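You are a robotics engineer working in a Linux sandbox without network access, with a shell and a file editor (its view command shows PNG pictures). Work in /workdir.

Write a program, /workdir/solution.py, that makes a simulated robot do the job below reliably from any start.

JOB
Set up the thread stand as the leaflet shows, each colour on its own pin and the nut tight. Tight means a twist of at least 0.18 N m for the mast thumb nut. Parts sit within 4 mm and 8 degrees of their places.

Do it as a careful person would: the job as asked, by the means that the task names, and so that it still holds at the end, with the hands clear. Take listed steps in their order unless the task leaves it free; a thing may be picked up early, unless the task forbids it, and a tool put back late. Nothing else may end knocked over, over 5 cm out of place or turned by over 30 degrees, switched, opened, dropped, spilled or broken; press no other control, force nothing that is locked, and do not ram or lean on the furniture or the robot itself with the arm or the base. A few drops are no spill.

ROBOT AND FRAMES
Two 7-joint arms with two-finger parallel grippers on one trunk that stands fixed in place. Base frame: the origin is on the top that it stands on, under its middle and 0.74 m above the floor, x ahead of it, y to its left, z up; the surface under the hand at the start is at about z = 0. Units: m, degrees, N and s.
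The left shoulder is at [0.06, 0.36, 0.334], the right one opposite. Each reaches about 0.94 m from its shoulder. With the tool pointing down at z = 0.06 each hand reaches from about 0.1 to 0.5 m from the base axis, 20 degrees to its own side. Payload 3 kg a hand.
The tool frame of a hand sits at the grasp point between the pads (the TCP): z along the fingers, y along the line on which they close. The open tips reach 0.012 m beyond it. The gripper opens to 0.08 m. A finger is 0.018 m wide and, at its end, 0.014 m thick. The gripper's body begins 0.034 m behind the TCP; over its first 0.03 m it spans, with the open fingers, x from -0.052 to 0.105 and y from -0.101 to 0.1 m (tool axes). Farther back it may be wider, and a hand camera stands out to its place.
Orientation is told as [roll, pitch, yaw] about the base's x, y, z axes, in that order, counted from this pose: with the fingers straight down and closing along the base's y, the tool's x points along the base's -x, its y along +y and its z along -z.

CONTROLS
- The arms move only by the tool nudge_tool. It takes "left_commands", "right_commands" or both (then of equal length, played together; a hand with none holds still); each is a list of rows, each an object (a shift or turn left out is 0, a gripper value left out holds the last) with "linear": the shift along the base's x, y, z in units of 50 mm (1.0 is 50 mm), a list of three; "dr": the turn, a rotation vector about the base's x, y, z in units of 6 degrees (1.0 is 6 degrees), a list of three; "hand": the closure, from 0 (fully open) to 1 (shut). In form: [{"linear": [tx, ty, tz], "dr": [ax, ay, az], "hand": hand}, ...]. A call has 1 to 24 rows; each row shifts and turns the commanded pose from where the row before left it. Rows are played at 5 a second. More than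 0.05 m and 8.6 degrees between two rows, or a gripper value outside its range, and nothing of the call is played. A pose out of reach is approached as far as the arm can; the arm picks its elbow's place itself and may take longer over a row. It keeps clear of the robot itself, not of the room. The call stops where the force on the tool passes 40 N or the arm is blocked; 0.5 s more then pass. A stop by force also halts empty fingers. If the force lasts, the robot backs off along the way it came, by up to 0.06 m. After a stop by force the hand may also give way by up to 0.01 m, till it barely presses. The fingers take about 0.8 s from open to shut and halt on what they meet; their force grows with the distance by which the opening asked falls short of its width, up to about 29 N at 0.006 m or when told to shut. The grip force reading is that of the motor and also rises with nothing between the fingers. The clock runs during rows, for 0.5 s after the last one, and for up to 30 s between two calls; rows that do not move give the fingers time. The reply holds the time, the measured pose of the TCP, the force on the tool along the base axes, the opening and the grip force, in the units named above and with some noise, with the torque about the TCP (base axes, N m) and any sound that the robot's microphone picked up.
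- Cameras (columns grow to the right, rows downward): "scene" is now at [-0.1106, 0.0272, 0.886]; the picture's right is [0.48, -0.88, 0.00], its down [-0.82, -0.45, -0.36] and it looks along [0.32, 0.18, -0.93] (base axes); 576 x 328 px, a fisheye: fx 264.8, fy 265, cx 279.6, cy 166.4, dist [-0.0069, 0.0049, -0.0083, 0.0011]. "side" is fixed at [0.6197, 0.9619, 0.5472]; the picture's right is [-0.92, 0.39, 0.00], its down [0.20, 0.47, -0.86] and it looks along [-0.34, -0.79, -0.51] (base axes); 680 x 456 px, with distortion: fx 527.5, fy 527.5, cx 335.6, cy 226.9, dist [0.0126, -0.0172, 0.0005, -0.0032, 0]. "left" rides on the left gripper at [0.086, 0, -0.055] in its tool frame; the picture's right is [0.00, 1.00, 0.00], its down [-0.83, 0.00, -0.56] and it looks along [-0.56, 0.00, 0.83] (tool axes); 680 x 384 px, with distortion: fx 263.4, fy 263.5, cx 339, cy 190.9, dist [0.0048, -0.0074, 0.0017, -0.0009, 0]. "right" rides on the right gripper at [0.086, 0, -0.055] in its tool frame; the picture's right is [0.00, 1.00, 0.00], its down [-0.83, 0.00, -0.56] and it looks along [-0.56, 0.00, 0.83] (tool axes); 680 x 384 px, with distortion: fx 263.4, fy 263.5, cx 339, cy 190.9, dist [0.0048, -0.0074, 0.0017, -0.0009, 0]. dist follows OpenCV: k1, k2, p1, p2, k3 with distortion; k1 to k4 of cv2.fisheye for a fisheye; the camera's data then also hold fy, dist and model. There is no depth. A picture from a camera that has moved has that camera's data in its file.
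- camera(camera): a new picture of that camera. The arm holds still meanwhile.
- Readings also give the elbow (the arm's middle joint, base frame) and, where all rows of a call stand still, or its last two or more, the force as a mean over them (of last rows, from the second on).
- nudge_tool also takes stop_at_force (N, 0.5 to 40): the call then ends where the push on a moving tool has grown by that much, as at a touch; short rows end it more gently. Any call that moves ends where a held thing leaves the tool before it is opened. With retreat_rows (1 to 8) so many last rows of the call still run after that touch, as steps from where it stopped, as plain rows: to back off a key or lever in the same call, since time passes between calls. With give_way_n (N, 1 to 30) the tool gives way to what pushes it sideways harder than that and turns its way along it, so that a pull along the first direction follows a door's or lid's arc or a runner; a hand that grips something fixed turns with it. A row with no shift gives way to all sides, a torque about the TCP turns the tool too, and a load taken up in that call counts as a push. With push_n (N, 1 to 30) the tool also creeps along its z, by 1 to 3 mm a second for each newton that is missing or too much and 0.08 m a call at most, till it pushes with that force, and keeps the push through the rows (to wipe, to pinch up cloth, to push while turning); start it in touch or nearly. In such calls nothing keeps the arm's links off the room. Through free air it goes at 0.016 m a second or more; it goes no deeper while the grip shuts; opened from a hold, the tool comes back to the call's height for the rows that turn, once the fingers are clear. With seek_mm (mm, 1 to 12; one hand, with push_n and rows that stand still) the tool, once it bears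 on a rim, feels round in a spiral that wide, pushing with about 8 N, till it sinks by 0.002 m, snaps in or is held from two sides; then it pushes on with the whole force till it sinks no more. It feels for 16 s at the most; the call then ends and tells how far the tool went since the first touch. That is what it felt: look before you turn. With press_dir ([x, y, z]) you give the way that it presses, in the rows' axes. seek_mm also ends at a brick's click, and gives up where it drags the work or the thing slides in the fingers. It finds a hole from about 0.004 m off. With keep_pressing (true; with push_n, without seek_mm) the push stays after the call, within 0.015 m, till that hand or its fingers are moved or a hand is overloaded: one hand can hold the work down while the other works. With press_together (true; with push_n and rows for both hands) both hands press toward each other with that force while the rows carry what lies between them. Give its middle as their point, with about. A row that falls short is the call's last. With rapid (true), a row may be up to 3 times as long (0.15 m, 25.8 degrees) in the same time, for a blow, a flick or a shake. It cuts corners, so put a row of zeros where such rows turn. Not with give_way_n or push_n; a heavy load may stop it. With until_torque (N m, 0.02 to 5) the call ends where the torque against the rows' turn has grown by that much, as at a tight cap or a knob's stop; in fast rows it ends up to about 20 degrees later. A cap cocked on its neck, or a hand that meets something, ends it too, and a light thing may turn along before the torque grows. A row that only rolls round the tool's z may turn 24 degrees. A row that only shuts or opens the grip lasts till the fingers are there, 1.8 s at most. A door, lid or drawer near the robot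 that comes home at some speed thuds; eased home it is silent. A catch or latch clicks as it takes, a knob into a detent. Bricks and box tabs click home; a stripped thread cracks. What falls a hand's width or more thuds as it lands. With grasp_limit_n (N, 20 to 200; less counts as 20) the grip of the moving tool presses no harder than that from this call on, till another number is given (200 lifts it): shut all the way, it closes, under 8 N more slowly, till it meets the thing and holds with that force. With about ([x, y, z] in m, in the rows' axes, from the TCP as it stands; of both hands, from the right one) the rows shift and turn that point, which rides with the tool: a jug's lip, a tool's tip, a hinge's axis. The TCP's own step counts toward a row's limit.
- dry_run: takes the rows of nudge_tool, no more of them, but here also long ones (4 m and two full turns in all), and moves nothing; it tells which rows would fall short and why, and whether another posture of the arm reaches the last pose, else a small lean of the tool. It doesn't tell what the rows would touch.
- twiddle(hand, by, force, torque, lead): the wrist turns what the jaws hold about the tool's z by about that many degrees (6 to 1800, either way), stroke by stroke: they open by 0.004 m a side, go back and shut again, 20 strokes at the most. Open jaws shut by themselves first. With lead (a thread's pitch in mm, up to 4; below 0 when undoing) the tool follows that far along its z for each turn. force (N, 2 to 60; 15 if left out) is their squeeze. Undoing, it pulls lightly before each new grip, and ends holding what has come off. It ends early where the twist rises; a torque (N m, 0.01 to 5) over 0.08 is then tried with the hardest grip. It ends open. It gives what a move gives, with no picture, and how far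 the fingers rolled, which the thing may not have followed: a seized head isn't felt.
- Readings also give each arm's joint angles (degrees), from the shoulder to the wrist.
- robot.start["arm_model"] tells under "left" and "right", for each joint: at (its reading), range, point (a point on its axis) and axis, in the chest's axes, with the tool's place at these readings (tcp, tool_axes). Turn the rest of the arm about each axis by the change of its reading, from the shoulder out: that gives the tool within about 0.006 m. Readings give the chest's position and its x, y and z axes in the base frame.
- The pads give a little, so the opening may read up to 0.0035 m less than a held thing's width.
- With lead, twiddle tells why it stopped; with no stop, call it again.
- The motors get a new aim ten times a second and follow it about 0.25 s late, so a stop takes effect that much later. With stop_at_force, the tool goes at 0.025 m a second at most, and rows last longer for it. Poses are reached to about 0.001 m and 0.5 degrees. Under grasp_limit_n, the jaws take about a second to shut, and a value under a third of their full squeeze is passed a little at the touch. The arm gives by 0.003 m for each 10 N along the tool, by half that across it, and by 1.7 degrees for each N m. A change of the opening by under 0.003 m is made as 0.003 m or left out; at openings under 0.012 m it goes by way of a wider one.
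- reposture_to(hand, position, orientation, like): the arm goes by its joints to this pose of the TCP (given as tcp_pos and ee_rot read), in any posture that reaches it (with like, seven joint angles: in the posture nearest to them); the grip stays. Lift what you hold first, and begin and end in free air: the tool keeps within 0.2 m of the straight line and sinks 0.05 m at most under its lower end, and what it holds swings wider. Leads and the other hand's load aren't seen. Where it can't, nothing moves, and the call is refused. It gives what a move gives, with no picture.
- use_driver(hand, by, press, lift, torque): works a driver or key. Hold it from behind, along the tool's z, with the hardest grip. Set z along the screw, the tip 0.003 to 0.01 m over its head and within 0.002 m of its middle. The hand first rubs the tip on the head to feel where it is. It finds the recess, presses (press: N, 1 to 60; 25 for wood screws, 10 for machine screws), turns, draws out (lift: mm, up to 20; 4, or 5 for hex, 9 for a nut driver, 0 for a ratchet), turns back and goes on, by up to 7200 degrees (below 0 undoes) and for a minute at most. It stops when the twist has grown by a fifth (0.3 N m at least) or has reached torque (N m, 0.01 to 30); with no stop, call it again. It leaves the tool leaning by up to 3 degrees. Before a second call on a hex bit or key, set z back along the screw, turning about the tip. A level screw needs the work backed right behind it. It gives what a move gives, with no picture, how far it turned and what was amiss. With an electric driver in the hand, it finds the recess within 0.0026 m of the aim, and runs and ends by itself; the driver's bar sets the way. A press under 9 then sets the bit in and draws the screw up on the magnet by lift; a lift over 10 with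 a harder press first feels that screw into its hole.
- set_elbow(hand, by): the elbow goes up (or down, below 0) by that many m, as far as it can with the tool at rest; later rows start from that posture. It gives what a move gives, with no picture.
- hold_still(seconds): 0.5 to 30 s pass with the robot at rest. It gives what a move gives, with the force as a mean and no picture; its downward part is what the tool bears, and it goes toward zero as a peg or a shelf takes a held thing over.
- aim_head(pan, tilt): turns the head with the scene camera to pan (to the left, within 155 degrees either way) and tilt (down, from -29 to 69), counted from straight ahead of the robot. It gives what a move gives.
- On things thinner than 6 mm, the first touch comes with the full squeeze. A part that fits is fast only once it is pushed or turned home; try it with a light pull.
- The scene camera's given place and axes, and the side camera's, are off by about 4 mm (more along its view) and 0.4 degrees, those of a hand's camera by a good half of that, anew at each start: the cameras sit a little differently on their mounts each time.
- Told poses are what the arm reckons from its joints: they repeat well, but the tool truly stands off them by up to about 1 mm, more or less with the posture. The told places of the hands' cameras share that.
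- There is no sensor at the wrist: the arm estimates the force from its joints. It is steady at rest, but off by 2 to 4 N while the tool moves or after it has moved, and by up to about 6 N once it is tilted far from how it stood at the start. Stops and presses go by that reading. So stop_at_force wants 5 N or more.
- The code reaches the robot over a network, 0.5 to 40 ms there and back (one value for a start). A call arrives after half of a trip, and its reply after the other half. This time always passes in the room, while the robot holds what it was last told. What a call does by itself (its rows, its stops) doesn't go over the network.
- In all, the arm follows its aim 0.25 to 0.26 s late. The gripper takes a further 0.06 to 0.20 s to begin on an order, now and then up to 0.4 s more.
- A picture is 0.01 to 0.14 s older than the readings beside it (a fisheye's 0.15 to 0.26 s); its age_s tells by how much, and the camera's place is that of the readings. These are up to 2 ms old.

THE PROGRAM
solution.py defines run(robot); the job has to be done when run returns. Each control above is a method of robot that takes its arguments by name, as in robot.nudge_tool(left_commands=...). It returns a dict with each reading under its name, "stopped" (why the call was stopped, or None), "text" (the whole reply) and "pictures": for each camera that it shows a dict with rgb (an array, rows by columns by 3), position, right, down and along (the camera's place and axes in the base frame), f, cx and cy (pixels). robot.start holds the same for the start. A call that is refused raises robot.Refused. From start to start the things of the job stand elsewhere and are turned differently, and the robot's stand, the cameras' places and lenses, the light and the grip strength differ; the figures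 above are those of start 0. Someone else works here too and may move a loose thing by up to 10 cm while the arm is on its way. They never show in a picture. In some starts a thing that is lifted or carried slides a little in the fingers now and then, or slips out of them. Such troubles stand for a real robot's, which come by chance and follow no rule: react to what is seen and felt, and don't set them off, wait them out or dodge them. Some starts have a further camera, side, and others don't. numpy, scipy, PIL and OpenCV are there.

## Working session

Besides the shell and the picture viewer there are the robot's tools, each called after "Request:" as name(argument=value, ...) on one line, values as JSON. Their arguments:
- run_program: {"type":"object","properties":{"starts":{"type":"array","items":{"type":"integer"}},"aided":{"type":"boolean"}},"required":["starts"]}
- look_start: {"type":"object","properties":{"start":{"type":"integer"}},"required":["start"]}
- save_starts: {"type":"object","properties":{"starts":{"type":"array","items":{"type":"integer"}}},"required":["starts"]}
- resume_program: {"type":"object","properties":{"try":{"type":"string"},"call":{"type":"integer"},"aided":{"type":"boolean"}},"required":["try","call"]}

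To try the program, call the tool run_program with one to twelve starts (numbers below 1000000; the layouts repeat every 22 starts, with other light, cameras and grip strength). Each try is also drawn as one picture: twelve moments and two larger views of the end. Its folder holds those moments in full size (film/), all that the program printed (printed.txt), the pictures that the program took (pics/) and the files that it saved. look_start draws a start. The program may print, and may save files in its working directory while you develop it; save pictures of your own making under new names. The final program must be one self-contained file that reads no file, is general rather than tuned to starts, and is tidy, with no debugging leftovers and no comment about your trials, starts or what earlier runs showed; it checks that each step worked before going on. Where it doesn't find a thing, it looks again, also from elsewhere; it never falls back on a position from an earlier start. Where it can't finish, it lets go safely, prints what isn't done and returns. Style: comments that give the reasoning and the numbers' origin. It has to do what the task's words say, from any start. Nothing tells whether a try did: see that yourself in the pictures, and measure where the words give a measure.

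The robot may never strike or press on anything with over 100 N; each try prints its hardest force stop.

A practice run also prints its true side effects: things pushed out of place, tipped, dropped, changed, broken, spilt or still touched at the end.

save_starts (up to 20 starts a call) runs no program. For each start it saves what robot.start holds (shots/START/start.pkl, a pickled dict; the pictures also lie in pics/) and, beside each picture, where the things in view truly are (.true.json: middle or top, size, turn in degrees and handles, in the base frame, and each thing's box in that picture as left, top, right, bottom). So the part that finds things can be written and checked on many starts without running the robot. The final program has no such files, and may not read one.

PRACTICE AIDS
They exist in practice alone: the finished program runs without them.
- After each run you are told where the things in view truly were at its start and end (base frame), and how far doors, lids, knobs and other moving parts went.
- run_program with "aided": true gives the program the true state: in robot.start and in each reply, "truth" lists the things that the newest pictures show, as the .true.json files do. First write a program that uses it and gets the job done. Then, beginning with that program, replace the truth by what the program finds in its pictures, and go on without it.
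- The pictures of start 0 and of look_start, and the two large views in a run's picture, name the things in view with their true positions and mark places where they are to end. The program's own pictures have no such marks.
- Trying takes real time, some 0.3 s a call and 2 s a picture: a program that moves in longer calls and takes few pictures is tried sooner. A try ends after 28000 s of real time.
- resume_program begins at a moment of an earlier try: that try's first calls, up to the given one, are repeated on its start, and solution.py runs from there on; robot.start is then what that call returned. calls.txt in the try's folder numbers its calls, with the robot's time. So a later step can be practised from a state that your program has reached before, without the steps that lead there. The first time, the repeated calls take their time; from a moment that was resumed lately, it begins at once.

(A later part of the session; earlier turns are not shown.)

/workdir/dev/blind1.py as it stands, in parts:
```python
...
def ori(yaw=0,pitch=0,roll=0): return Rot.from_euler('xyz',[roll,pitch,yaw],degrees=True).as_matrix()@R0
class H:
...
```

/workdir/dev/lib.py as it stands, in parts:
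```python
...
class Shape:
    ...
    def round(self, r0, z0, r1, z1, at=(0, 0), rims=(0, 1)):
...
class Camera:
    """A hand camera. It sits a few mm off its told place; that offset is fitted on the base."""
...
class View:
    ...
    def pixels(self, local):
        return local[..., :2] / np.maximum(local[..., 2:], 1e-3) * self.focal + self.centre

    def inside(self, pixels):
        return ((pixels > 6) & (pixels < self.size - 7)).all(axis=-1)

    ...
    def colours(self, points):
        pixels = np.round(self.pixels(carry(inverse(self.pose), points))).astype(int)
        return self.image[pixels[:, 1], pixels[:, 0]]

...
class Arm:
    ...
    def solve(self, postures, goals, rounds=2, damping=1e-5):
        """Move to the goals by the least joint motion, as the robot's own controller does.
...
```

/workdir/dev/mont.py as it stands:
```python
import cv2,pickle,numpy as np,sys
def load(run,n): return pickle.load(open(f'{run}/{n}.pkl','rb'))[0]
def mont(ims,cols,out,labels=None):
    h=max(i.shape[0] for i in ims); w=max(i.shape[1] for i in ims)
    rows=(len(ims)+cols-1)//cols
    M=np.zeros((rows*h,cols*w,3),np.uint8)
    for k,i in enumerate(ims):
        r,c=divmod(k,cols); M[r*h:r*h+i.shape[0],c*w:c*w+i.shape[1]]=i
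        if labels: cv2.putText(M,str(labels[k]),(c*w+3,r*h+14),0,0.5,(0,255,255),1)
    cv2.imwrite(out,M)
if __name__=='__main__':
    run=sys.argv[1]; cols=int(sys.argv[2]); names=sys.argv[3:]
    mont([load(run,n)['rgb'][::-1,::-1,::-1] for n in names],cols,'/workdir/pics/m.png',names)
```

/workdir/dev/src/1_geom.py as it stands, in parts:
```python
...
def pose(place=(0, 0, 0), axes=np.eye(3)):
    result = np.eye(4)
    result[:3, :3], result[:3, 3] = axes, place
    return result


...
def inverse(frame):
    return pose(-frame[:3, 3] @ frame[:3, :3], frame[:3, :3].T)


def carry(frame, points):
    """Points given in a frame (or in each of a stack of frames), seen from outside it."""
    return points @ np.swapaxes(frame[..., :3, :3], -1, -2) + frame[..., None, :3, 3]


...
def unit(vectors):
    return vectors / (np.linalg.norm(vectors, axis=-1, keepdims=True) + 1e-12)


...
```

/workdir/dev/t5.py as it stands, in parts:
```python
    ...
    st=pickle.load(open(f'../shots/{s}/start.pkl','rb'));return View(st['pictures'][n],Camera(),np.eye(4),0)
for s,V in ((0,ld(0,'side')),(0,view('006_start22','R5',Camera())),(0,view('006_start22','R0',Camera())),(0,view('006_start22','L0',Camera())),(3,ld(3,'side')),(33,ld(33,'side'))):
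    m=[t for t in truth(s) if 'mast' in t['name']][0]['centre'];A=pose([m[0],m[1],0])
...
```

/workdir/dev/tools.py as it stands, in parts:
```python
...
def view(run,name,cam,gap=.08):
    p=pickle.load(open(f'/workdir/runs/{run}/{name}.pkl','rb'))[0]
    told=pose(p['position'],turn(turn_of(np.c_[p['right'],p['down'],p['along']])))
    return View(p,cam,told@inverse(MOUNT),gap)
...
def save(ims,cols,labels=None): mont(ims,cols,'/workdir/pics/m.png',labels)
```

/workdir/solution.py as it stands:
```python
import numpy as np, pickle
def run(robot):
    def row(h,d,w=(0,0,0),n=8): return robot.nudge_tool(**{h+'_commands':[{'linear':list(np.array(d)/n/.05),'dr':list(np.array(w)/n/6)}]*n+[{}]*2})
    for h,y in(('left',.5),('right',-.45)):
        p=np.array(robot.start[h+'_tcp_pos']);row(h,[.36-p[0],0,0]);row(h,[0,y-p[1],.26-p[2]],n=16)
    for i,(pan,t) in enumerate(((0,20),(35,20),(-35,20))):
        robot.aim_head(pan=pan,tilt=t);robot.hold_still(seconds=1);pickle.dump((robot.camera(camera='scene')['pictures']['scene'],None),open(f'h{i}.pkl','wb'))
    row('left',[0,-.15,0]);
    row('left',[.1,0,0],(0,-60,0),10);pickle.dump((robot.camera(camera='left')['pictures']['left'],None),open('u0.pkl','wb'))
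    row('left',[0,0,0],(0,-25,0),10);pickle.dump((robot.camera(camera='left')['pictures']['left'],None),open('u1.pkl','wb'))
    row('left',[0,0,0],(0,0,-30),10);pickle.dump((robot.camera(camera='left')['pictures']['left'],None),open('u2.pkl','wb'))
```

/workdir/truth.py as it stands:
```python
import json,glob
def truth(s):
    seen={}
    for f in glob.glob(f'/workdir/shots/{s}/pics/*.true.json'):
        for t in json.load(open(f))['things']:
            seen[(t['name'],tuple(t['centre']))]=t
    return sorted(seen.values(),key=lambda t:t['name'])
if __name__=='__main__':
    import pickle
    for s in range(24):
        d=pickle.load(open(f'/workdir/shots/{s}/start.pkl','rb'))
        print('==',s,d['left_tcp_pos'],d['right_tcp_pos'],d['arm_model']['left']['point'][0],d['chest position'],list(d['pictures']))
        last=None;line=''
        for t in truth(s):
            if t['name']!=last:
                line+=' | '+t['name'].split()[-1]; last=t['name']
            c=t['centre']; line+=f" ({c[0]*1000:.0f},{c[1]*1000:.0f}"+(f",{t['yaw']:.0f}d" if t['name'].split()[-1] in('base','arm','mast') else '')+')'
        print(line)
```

View /workdir/pics/m.png

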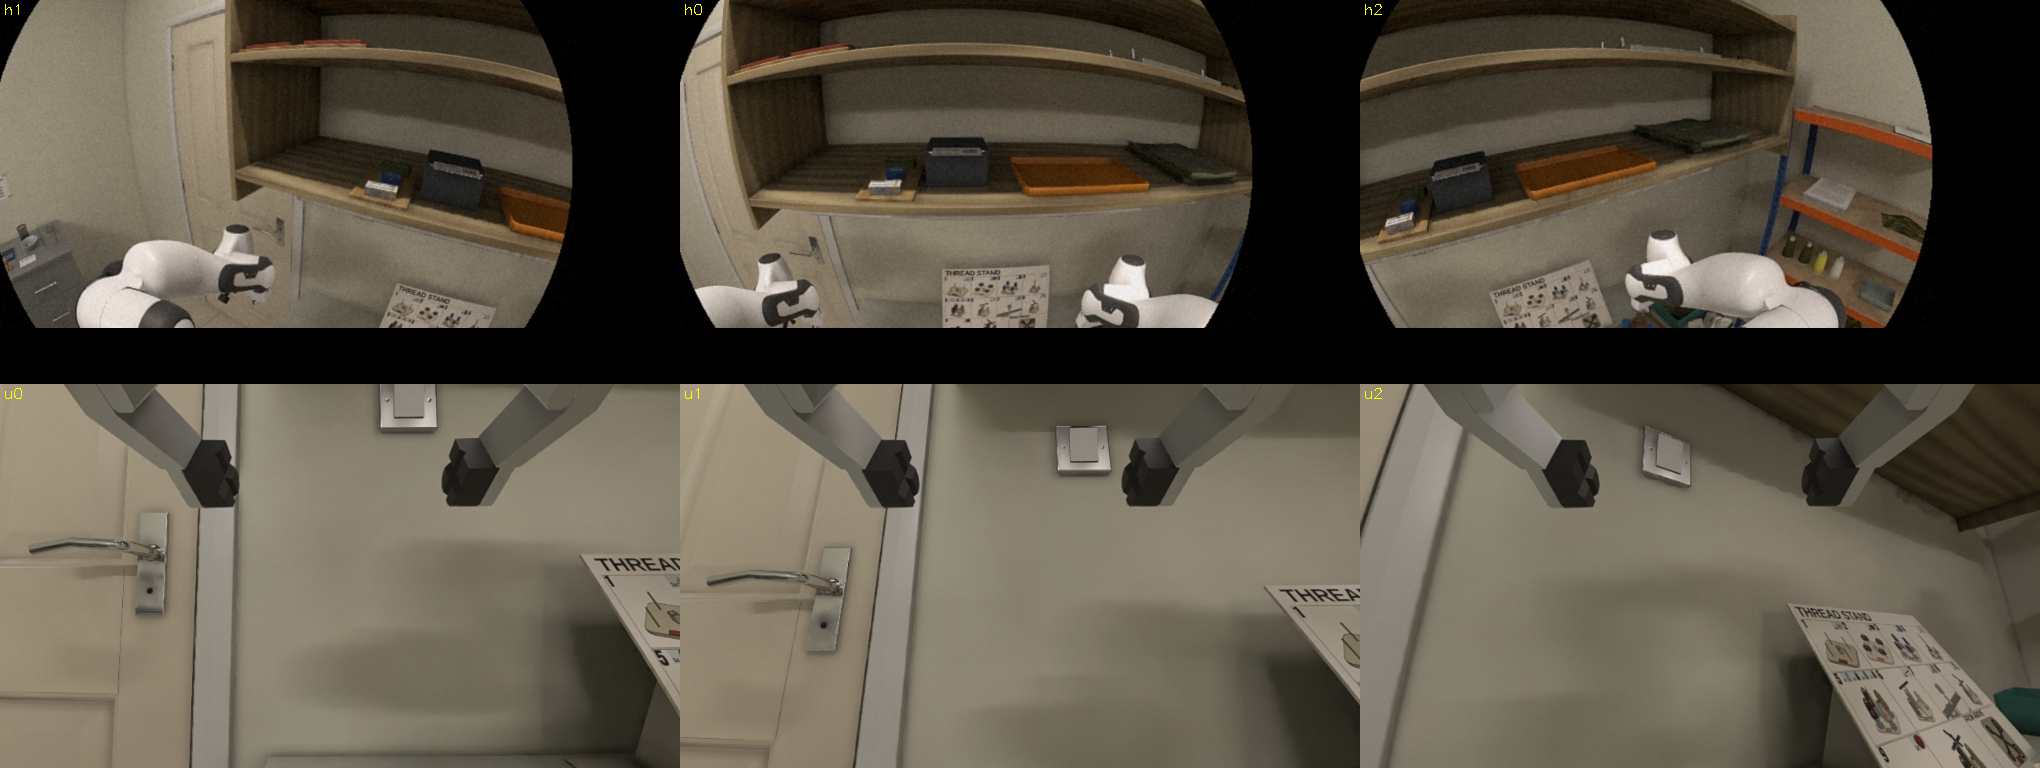

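```bash
cd /workdir/dev && cat > t12.py <<'E'
from tools import *
def ray(n,u,v):
    p=pickle.load(open(f'../runs/014_start36/{n}.pkl','rb'))[0];K=np.array([[p['f'],0,p['cx']],[0,p['fy'],p['cy']],[0,0,1]])
    if n[0]=='u': x=cv2.undistortPoints(np.array([[[679.-u,383.-v]]]),K,np.array(p['dist']))[0,0]
    else: x=cv2.fisheye.undistortPoints(np.array([[[u*1.,v*1.]]]),K,np.array(p['dist']))[0,0]
    return np.array(p['position']),unit(np.c_[p['right'],p['down'],p['along']]@np.r_[x,1])
def tri(rs):
    A=sum(np.eye(3)-np.outer(d,d) for o,d in rs);b=sum((np.eye(3)-np.outer(d,d))@o for o,d in rs);x=np.linalg.solve(A,b)
    return x*1000,[round(np.linalg.norm(np.cross(x-o,d))*1000) for o,d in rs]
def atx(r,x): return (r[0]+r[1]*(x-r[0][0])/r[1][0])*1e3
print('panel corner',tri([ray('h0',75,229),ray('h1',235,200)]))
print('tray corner',tri([ray('h0',340,191),ray('h1',507,226),ray('h2',165,195)]))
print('box corner',tri([ray('h0',246,185),ray('h1',423,199),ray('h2',75,210)]))
for x in(.70,.743,.78): print('underside at wall',atx(ray('u2',210,3),x),atx(ray('u2',597,133),x),'panel',atx(ray('u2',597,146),x),'back top of board',atx(ray('h0',330,143),x))
for x in(.3,.33,.36,.4,.44): print('front edge low/top',atx(ray('h0',300,213),x),atx(ray('h0',300,202),x),'panel',atx(ray('h0',75,229),x),'right',atx(ray('h2',426,156),x))
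E
python3 t12.py
```

```text
panel corner (array([324.3, 473.5, 657.2]), [0, 0])
tray corner (array([ 383. , -116.6,  740.7]), [2, 3, 4])
box corner (array([381. ,  61.6, 754.5]), [2, 3, 3])
underside at wall [700.  404.  511.2] [ 700.  -913.7  666.1] panel [ 700.  -876.3  604.2] back top of board [ 700.  -151.1  750.1]
underside at wall [743.  405.7 554.7] [  743.  -1094.7   731. ] panel [  743.  -1052.1   660.5] back top of board [ 743.  -159.6  738.6]
underside at wall [780.  407.1 592. ] [  780.  -1250.5   786.8] panel [  780.  -1203.4   708.9] back top of board [ 780.  -166.9  728.7]
front edge low/top [300.  -31.7 741.7] [300.  -31.  761.6] panel [300.  443.9 676.2] right [  300.  -1003.8   682.7]
front edge low/top [330.  -34.3 724.3] [330.  -33.6 745.8] panel [330.  480.3 653.4] right [  330.  -1078.2   661.4]
front edge low/top [360.  -36.9 706.9] [360.  -36.2 730. ] panel [360.  516.6 630.6] right [  360.  -1152.6   640.1]
front edge low/top [400.  -40.4 683.7] [400.  -39.6 709. ] panel [400.  565.2 600.2] right [  400.  -1251.8   611.8]
front edge low/top [440.  -43.9 660.4] [440.  -43.  687.9] panel [440.  613.7 569.8] right [  440.  -1351.    583.4]
```

```bash
cd /workdir/dev && cat > t12.py <<'E'
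from tools import *
ims=[];lab=[]
for r,ns,m in[('006_start22',('R0','R1','R2'),(483,-145))]:
  for n in ns:
    v=view(r,n,Camera());print(v.pose[:3,3]*1e3)
    for z in (.08,):
        X,Y=np.meshgrid(np.arange(220,-320,-.8),np.arange(40,-320,-.8),indexing='ij')
        uv=v.pixels(carry(inverse(v.pose),np.c_[X.ravel()+m[0],Y.ravel()+m[1],np.full(X.size,z*1000)]*1e-3)).reshape(*X.shape,2).astype(np.float32)
        im=cv2.remap(np.clip(v.image,0,255).astype(np.uint8)[...,::-1].copy(),uv[...,0],uv[...,1],cv2.INTER_CUBIC)
        for g in range(-300,250,50):
            im[int((220-g)/.8),::5]=(0,255,255);cv2.putText(im,str(g),(0,int((220-g)/.8)),0,.4,(0,255,255))
            if g<40: im[::5,int((40-g)/.8)]=(0,255,255);cv2.putText(im,str(g),(int((40-g)/.8),660),0,.4,(0,255,255))
        ims.append(im);lab.append(n)
save(ims,3,lab)
E
python3 t12.py
```

```text
[ 299.1 -359.8  458.9]
[ 399.7 -145.7  370. ]
[219.7 -67.  358.9]
```

View /workdir/pics/m.png

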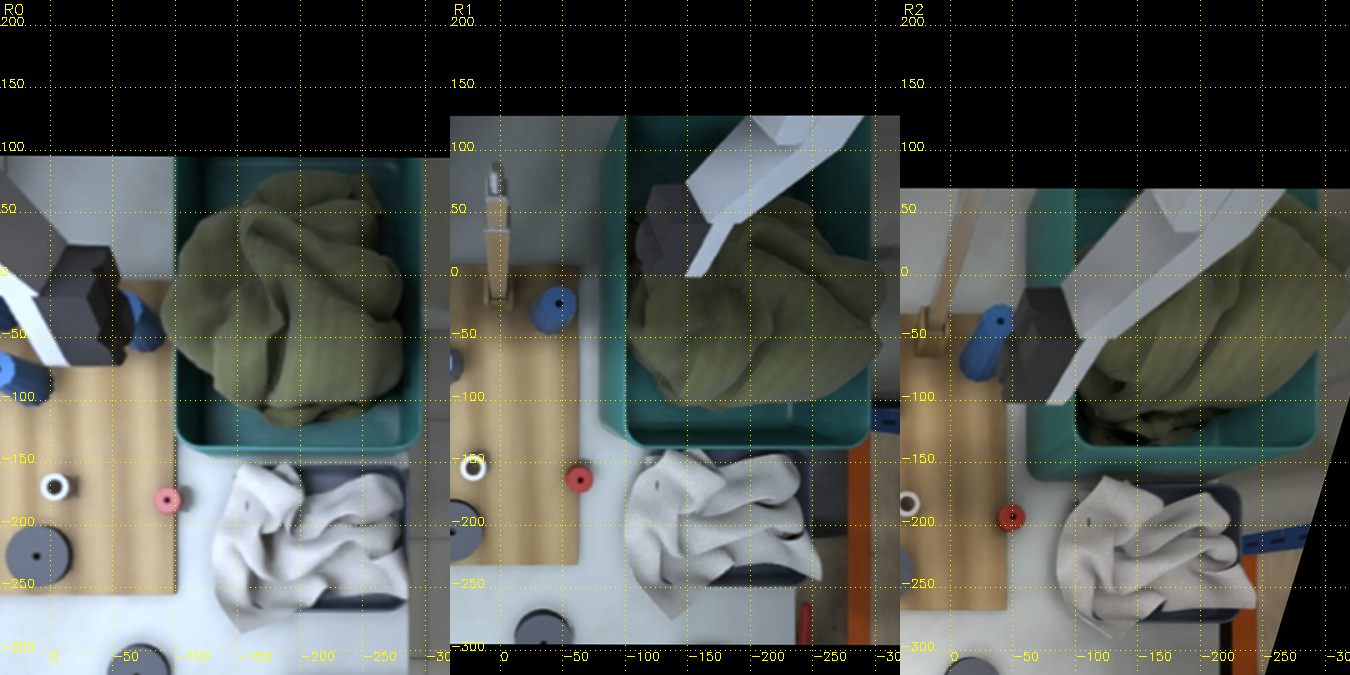

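```bash
cd /workdir/dev && cat > t12.py <<'E'
from tools import *
from truth import truth
import glob
g=np.stack(np.meshgrid(np.arange(-130,100,5),np.arange(-290,-70,4),np.arange(80,170,4),indexing='ij'),-1);pts=g.reshape(-1,3)*1e-3
bad=np.zeros(len(pts));n=np.zeros(len(pts))
L=[(r.split('/')[-1],int(r[-2:]),('R1','R0','R2','R3')) for r in sorted(glob.glob('/workdir/runs/00[67]_start*'))]+[('008_start40',40,('w0','w2','w3','w4'))]*4
for run,s,names in L:
    m=[t for t in truth(s%22) if 'mast' in t['name']][0]['centre'];cam=Camera()
    for nm in names:
        v=view(run,nm,cam);p=pts+[m[0],m[1],0];loc=carry(inverse(v.pose),p);ok=v.inside(v.pixels(loc))&(loc[:,2]>0)
        uv=v.pixels(loc);ok&=~((uv[:,1]>255))
        c=v.colours(p[ok]);olive=(c[:,2]<.85*c[:,1]+6)&(c[:,0]>.75*c[:,1]-3)&(c[:,0]<1.13*c[:,1]+4)&(c.mean(1)<.62*v.light)
        bad[ok]+=~olive;n[ok]+=1
keep=((bad<=.07*n)&(n>8)).reshape(g.shape[:3]);H=np.where(keep,g[...,2],0).max(2)
print('    ',g[0,::-1,0,1][:26:2]);[print('%4d'%g[i,0,0,0],H[i,::-1][:26:2]) for i in range(0,len(H),3)];print(H.max())
E
python3 t12.py
```

```text
     [ -74  -82  -90  -98 -106 -114 -122 -130 -138 -146 -154 -162 -170]
-130 [0 0 0 0 0 0 0 0 0 0 0 0 0]
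-115 [0 0 0 0 0 0 0 0 0 0 0 0 0]
-100 [  0   0   0   0   0   0   0   0 108 124 116 116 112]
 -85 [  0   0   0 168 168 168 168 168 168 168 164 156 152]
 -70 [  0   0 168 168 168 168 168 168 168 168 168 168 168]
 -55 [  0 168 168 168 168 168 168 168 168 168 168 168 168]
 -40 [  0 168 168 168 168 168 168 168 168 168 168 168 168]
 -25 [168 168 168 168 168 168 168 168 168 168 168 168 168]
 -10 [168 168 168 168 168 168 168 168 168 168 164 160 160]
   5 [168 168 168 168 168 168 168 164 160 164 160 156 152]
  20 [168 164 160 156 152 152 152 148 148 144 144 144 140]
  35 [168   0   0   0   0 144 140 132 128 128 128 128 124]
  50 [  0   0   0   0   0 136   0   0   0   0 116 112 108]
  65 [  0   0 104   0   0   0   0   0   0 112 112   0   0]
  80 [ 0  0  0  0  0  0  0  0  0  0  0  0 80]
  95 [0 0 0 0 0 0 0 0 0 0 0 0 0]
168
```

```bash
cd /workdir && sed -n 1,30p dev/blind1.py > dev/base.py && cat dev/base.py > solution.py && cat >> solution.py <<'E'
def run(robot):
    import builtins
    h=H(robot);r='right';m=np.array([.4842,-.1454,0])
    def go(p,R=None,**k):
        global print
        print=lambda *a:None
        h.go(r,p,R,**k);print=builtins.print
    h.go('left',[0.38,0.5,0.3],ori())
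    go([.45,-.15,.30],ori(),hand=0)
    for x,y in[(0,60),(36,0),(36,40),(36,80),(-36,0),(-36,20),(-36,40),(-36,80),(-47,0),(-47,20),(-47,40),(-47,-20),(-47,-40),(-58,0),(50,0),(50,14),(50,-14),(50,30),(64,0),(64,22),(75,0),(75,22),(75,-22),(86,0),(100,0),(86,28),(20,70),(-20,70),(27,95)]:
        p=m+[x*1e-3,-y*1e-3,0];go(p+[0,0,.26],ori());go(p+[0,0,.208],ori(),still=1);go(p+[0,0,.128],ori(),step=.005,stop_at_force=6)
        q=h.pose(r)[0];print('hand',x,y,'touch at tool z %.1f'%((q[2]-.228)*1e3),bool(h.last['stopped']));go([q[0],q[1],.26])
    go([.40,-.25,.30],ori(90),hand=1)
    for x,y in[(-25,-104),(-25,-116),(-25,-135),(-25,-170),(-70,-104),(-70,-120),(-100,-125),(20,-104),(20,-125),(55,-120),(-180,-112),(-180,-135),(-230,-115),(-230,-150),(-200,-190)]:
        p=m+[x*1e-3,y*1e-3,0];R=ori(-90 if 0 else 90,0);go(p+[0,0,.28],R);go(p+[0,0,.19],R,still=1,stop_at_force=8);go(p+[0,0,.05],R,step=.005,stop_at_force=6)
        q=h.pose(r)[0];print('cloth',x,y,'tips at z %.1f'%((q[2]-.012)*1e3),bool(h.last['stopped']));go([q[0],q[1],.28])
E
```

```text
(no output)
```

Request:
run_program(starts=[0])

```text
start 0: the program ran to its end; ended at 362 s after 191 calls; force stops 1, the hardest at 40 N; side effects: none; picture: runs/015_start0/film.png
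truly, at the start (base frame, m): thread stand base middle [0.348, 0.154, 0.045], turned -89.0 degrees; cone pad middle [0.229, -0.007, 0.013], turned 28.0 degrees; cone holder middle [0.42, -0.01, 0.033], turned -90.0 degrees; overlock cone middle [0.345, 0.332, 0.067], turned -94.0 degrees; cone pad middle [0.253, -0.1, 0.013], turned -90.0 degrees; cone holder middle [0.415, -0.09, 0.033], turned -90.0 degrees; overlock cone middle [0.296, 0.424, 0.067], turned 9.0 degrees; cone pad middle [0.138, -0.19, 0.005], turned -128.0 degrees; cone holder middle [0.466, -0.197, 0.033], turned -143.0 degrees; overlock cone middle [0.252, 0.338, 0.067], turned -94.0 degrees; cone pad middle [0.34, -0.012, 0.013], turned -90.0 degrees; cone holder middle [0.485, -0.06, 0.033], turned -90.0 degrees; overlock cone middle [0.403, 0.424, 0.067], turned -72.0 degrees; square mast middle [0.483, -0.145, 0.118], turned -90.0 degrees; thread guide arm middle [0.321, 0.522, 0.018], turned -4.0 degrees; thread guide arm middle [0.324, 0.572, 0.018], turned -4.0 degrees
truly, at the end (base frame, m): thread stand base middle [0.348, 0.154, 0.045], turned -89.0 degrees; cone pad middle [0.228, -0.007, 0.013], turned 28.0 degrees; cone holder middle [0.419, -0.009, 0.033], turned -90.0 degrees; overlock cone middle [0.345, 0.332, 0.067], turned -94.0 degrees; cone pad middle [0.252, -0.1, 0.013], turned -90.0 degrees; cone holder middle [0.414, -0.089, 0.033], turned -90.0 degrees; overlock cone middle [0.296, 0.424, 0.067], turned 9.0 degrees; cone pad middle [0.138, -0.19, 0.005], turned -128.0 degrees; cone holder middle [0.465, -0.196, 0.033], turned -143.0 degrees; overlock cone middle [0.252, 0.338, 0.067], turned -94.0 degrees; cone pad middle [0.339, -0.012, 0.013], turned -90.0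 degrees; cone holder middle [0.484, -0.059, 0.033], turned -90.0 degrees; overlock cone middle [0.403, 0.424, 0.067], turned -72.0 degrees; square mast middle [0.482, -0.145, 0.118], turned -91.0 degrees; thread guide arm middle [0.321, 0.522, 0.018], turned -4.0 degrees; thread guide arm middle [0.324, 0.572, 0.018], turned -4.0 degrees
hand 0 60 touch at tool z -33.9 True
hand 36 0 touch at tool z -84.6 True
hand 36 40 touch at tool z -100.0 False
hand 36 80 touch at tool z -100.0 False
hand -36 0 touch at tool z -44.7 True
hand -36 20 touch at tool z -89.2 True
hand -36 40 touch at tool z -99.9 False
hand -36 80 touch at tool z -100.2 False
hand -47 0 touch at tool z -44.8 True
hand -47 20 touch at tool z -89.3 True
hand -47 40 touch at tool z -99.9 False
hand -47 -20 touch at tool z -60.0 True
hand -47 -40 touch at tool z -100.2 False
hand -58 0 touch at tool z -100.0 False
hand 50 0 touch at tool z -79.4 True
hand 50 14 touch at tool z -100.9 False
hand 50 -14 touch at tool z -100.6 False
hand 50 30 touch at tool z -100.0 False
hand 64 0 touch at tool z -73.5 True
hand 64 22 touch at tool z -99.9 False
hand 75 0 touch at tool z -70.6 True
hand 75 22 touch at tool z -100.7 False
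hand 75 -22 touch at tool z -99.7 False
hand 86 0 touch at tool z -58.6 True
hand 100 0 touch at tool z -67.2 True
hand 86 28 touch at tool z -100.1 False
hand 20 70 touch at tool z -99.5 False
hand -20 70 touch at tool z -36.3 True
hand 27 95 touch at tool z -99.5 False
cloth -25 -104 tips at z 80.2 True
cloth -25 -116 tips at z 39.3 False
cloth -25 -135 tips at z 39.3 False
cloth -25 -170 tips at z 38.7 False
cloth -70 -104 tips at z 80.6 True
cloth -70 -120 tips at z 39.3 False
cloth -100 -125 tips at z 37.5 False
cloth 20 -104 tips at z 79.9 True
cloth 20 -125 tips at z 39.6 False
cloth 55 -120 tips at z 38.1 False
cloth -180 -112 tips at z 169.3 False
cloth -180 -135 tips at z 157.2 False
cloth -230 -115 tips at z 227.6 False
cloth -230 -150 tips at z 267.1 False
cloth -200 -190 tips at z 237.9 False
```

```bash
cd /workdir
tail -22 runs/015_start0/calls.txt | tr '\n' ';'; ls runs/015_start0
```

```text
170 336.5 s nudge_tool;171 337.6 s nudge_tool;172 338.4 s nudge_tool;173 344.5 s nudge_tool;174 346.0 s nudge_tool;175 346.7 s nudge_tool;176 347.9 s nudge_tool;177 348.8 s nudge_tool;178 350.6 s nudge_tool;179 351.6 s nudge_tool;180 352.5 s nudge_tool;181 353.4 s nudge_tool;182 354.1 s nudge_tool;183 354.8 s nudge_tool;184 355.6 s nudge_tool;185 356.3 s nudge_tool;186 357.0 s nudge_tool;187 357.9 s nudge_tool;188 359.8 s nudge_tool;189 360.5 s nudge_tool;190 361.3 s nudge_tool;191 362.0 s nudge_tool;calls.txt
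film
film.png
pics
printed.txt
solution.py
```

View /workdir/runs/015_start0/film.png

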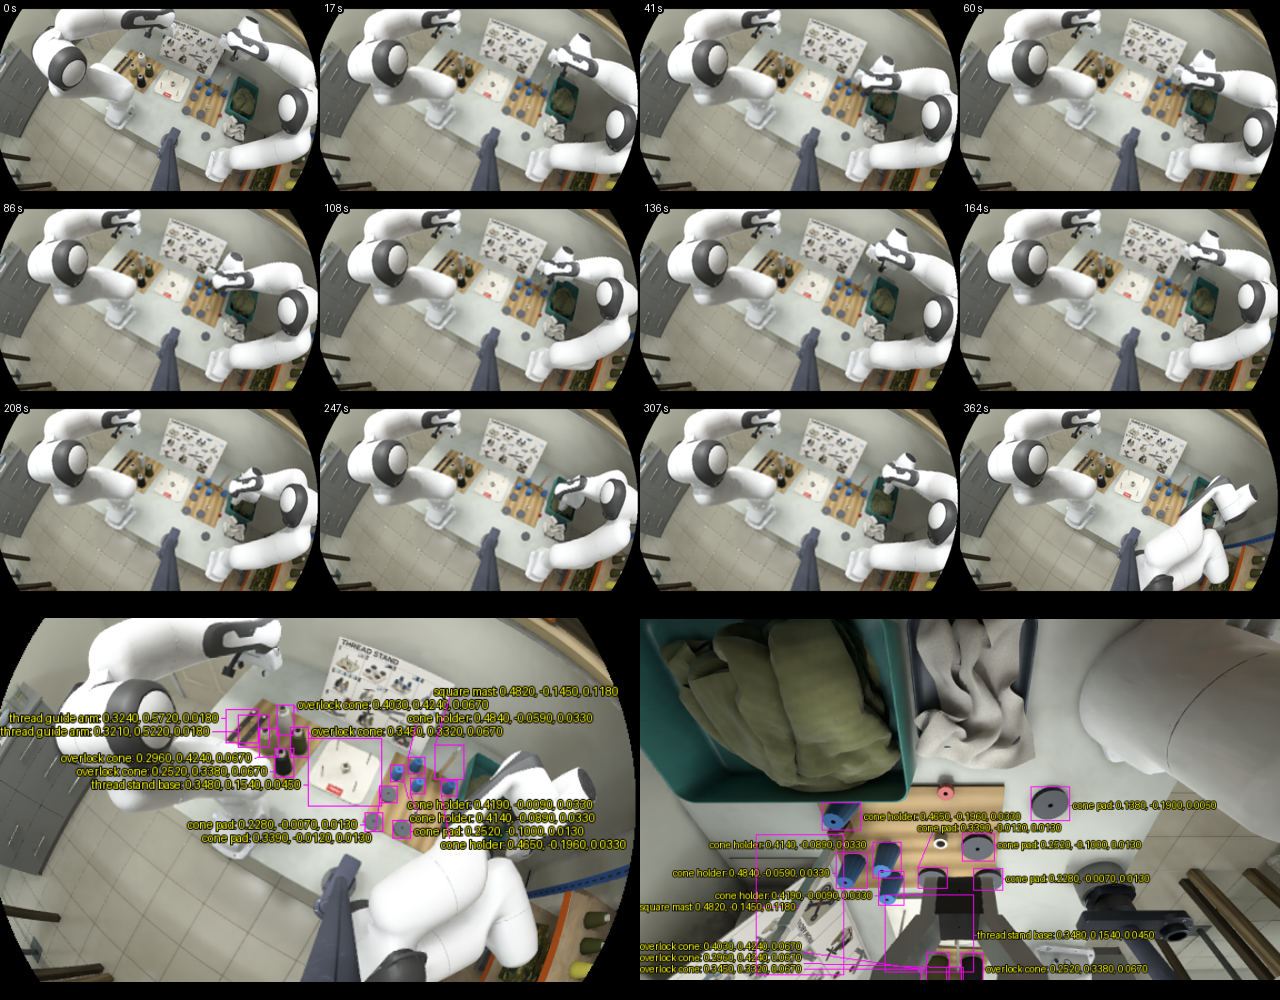

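```bash
cd /workdir; wc -l dev/src/*.py; ls dev
```

```text
  131 dev/src/1_geom.py
  172 dev/src/2_shapes.py
  245 dev/src/3_vision.py
  131 dev/src/4_search.py
  124 dev/src/5_arm.py
  245 dev/src/6_room.py
  138 dev/src/7_grips.py
  152 dev/src/8_rig.py
  213 dev/src/9a_watch.py
  320 dev/src/9b_job.py
 1871 total
base.py
blind1.py
build.py
ed.py
fake.py
kin.py
lib.py
mont.py
off0.pkl
par.pkl
par2.pkl
room.py
s1.py
s2.py
s3.py
s4.py
shapefit.py
src
t1.py
t10.py
t11.py
t12.py
t2.py
t3.py
t4.py
t5.py
t6.py
t7.py
t8.py
t9.py
tools.py
```

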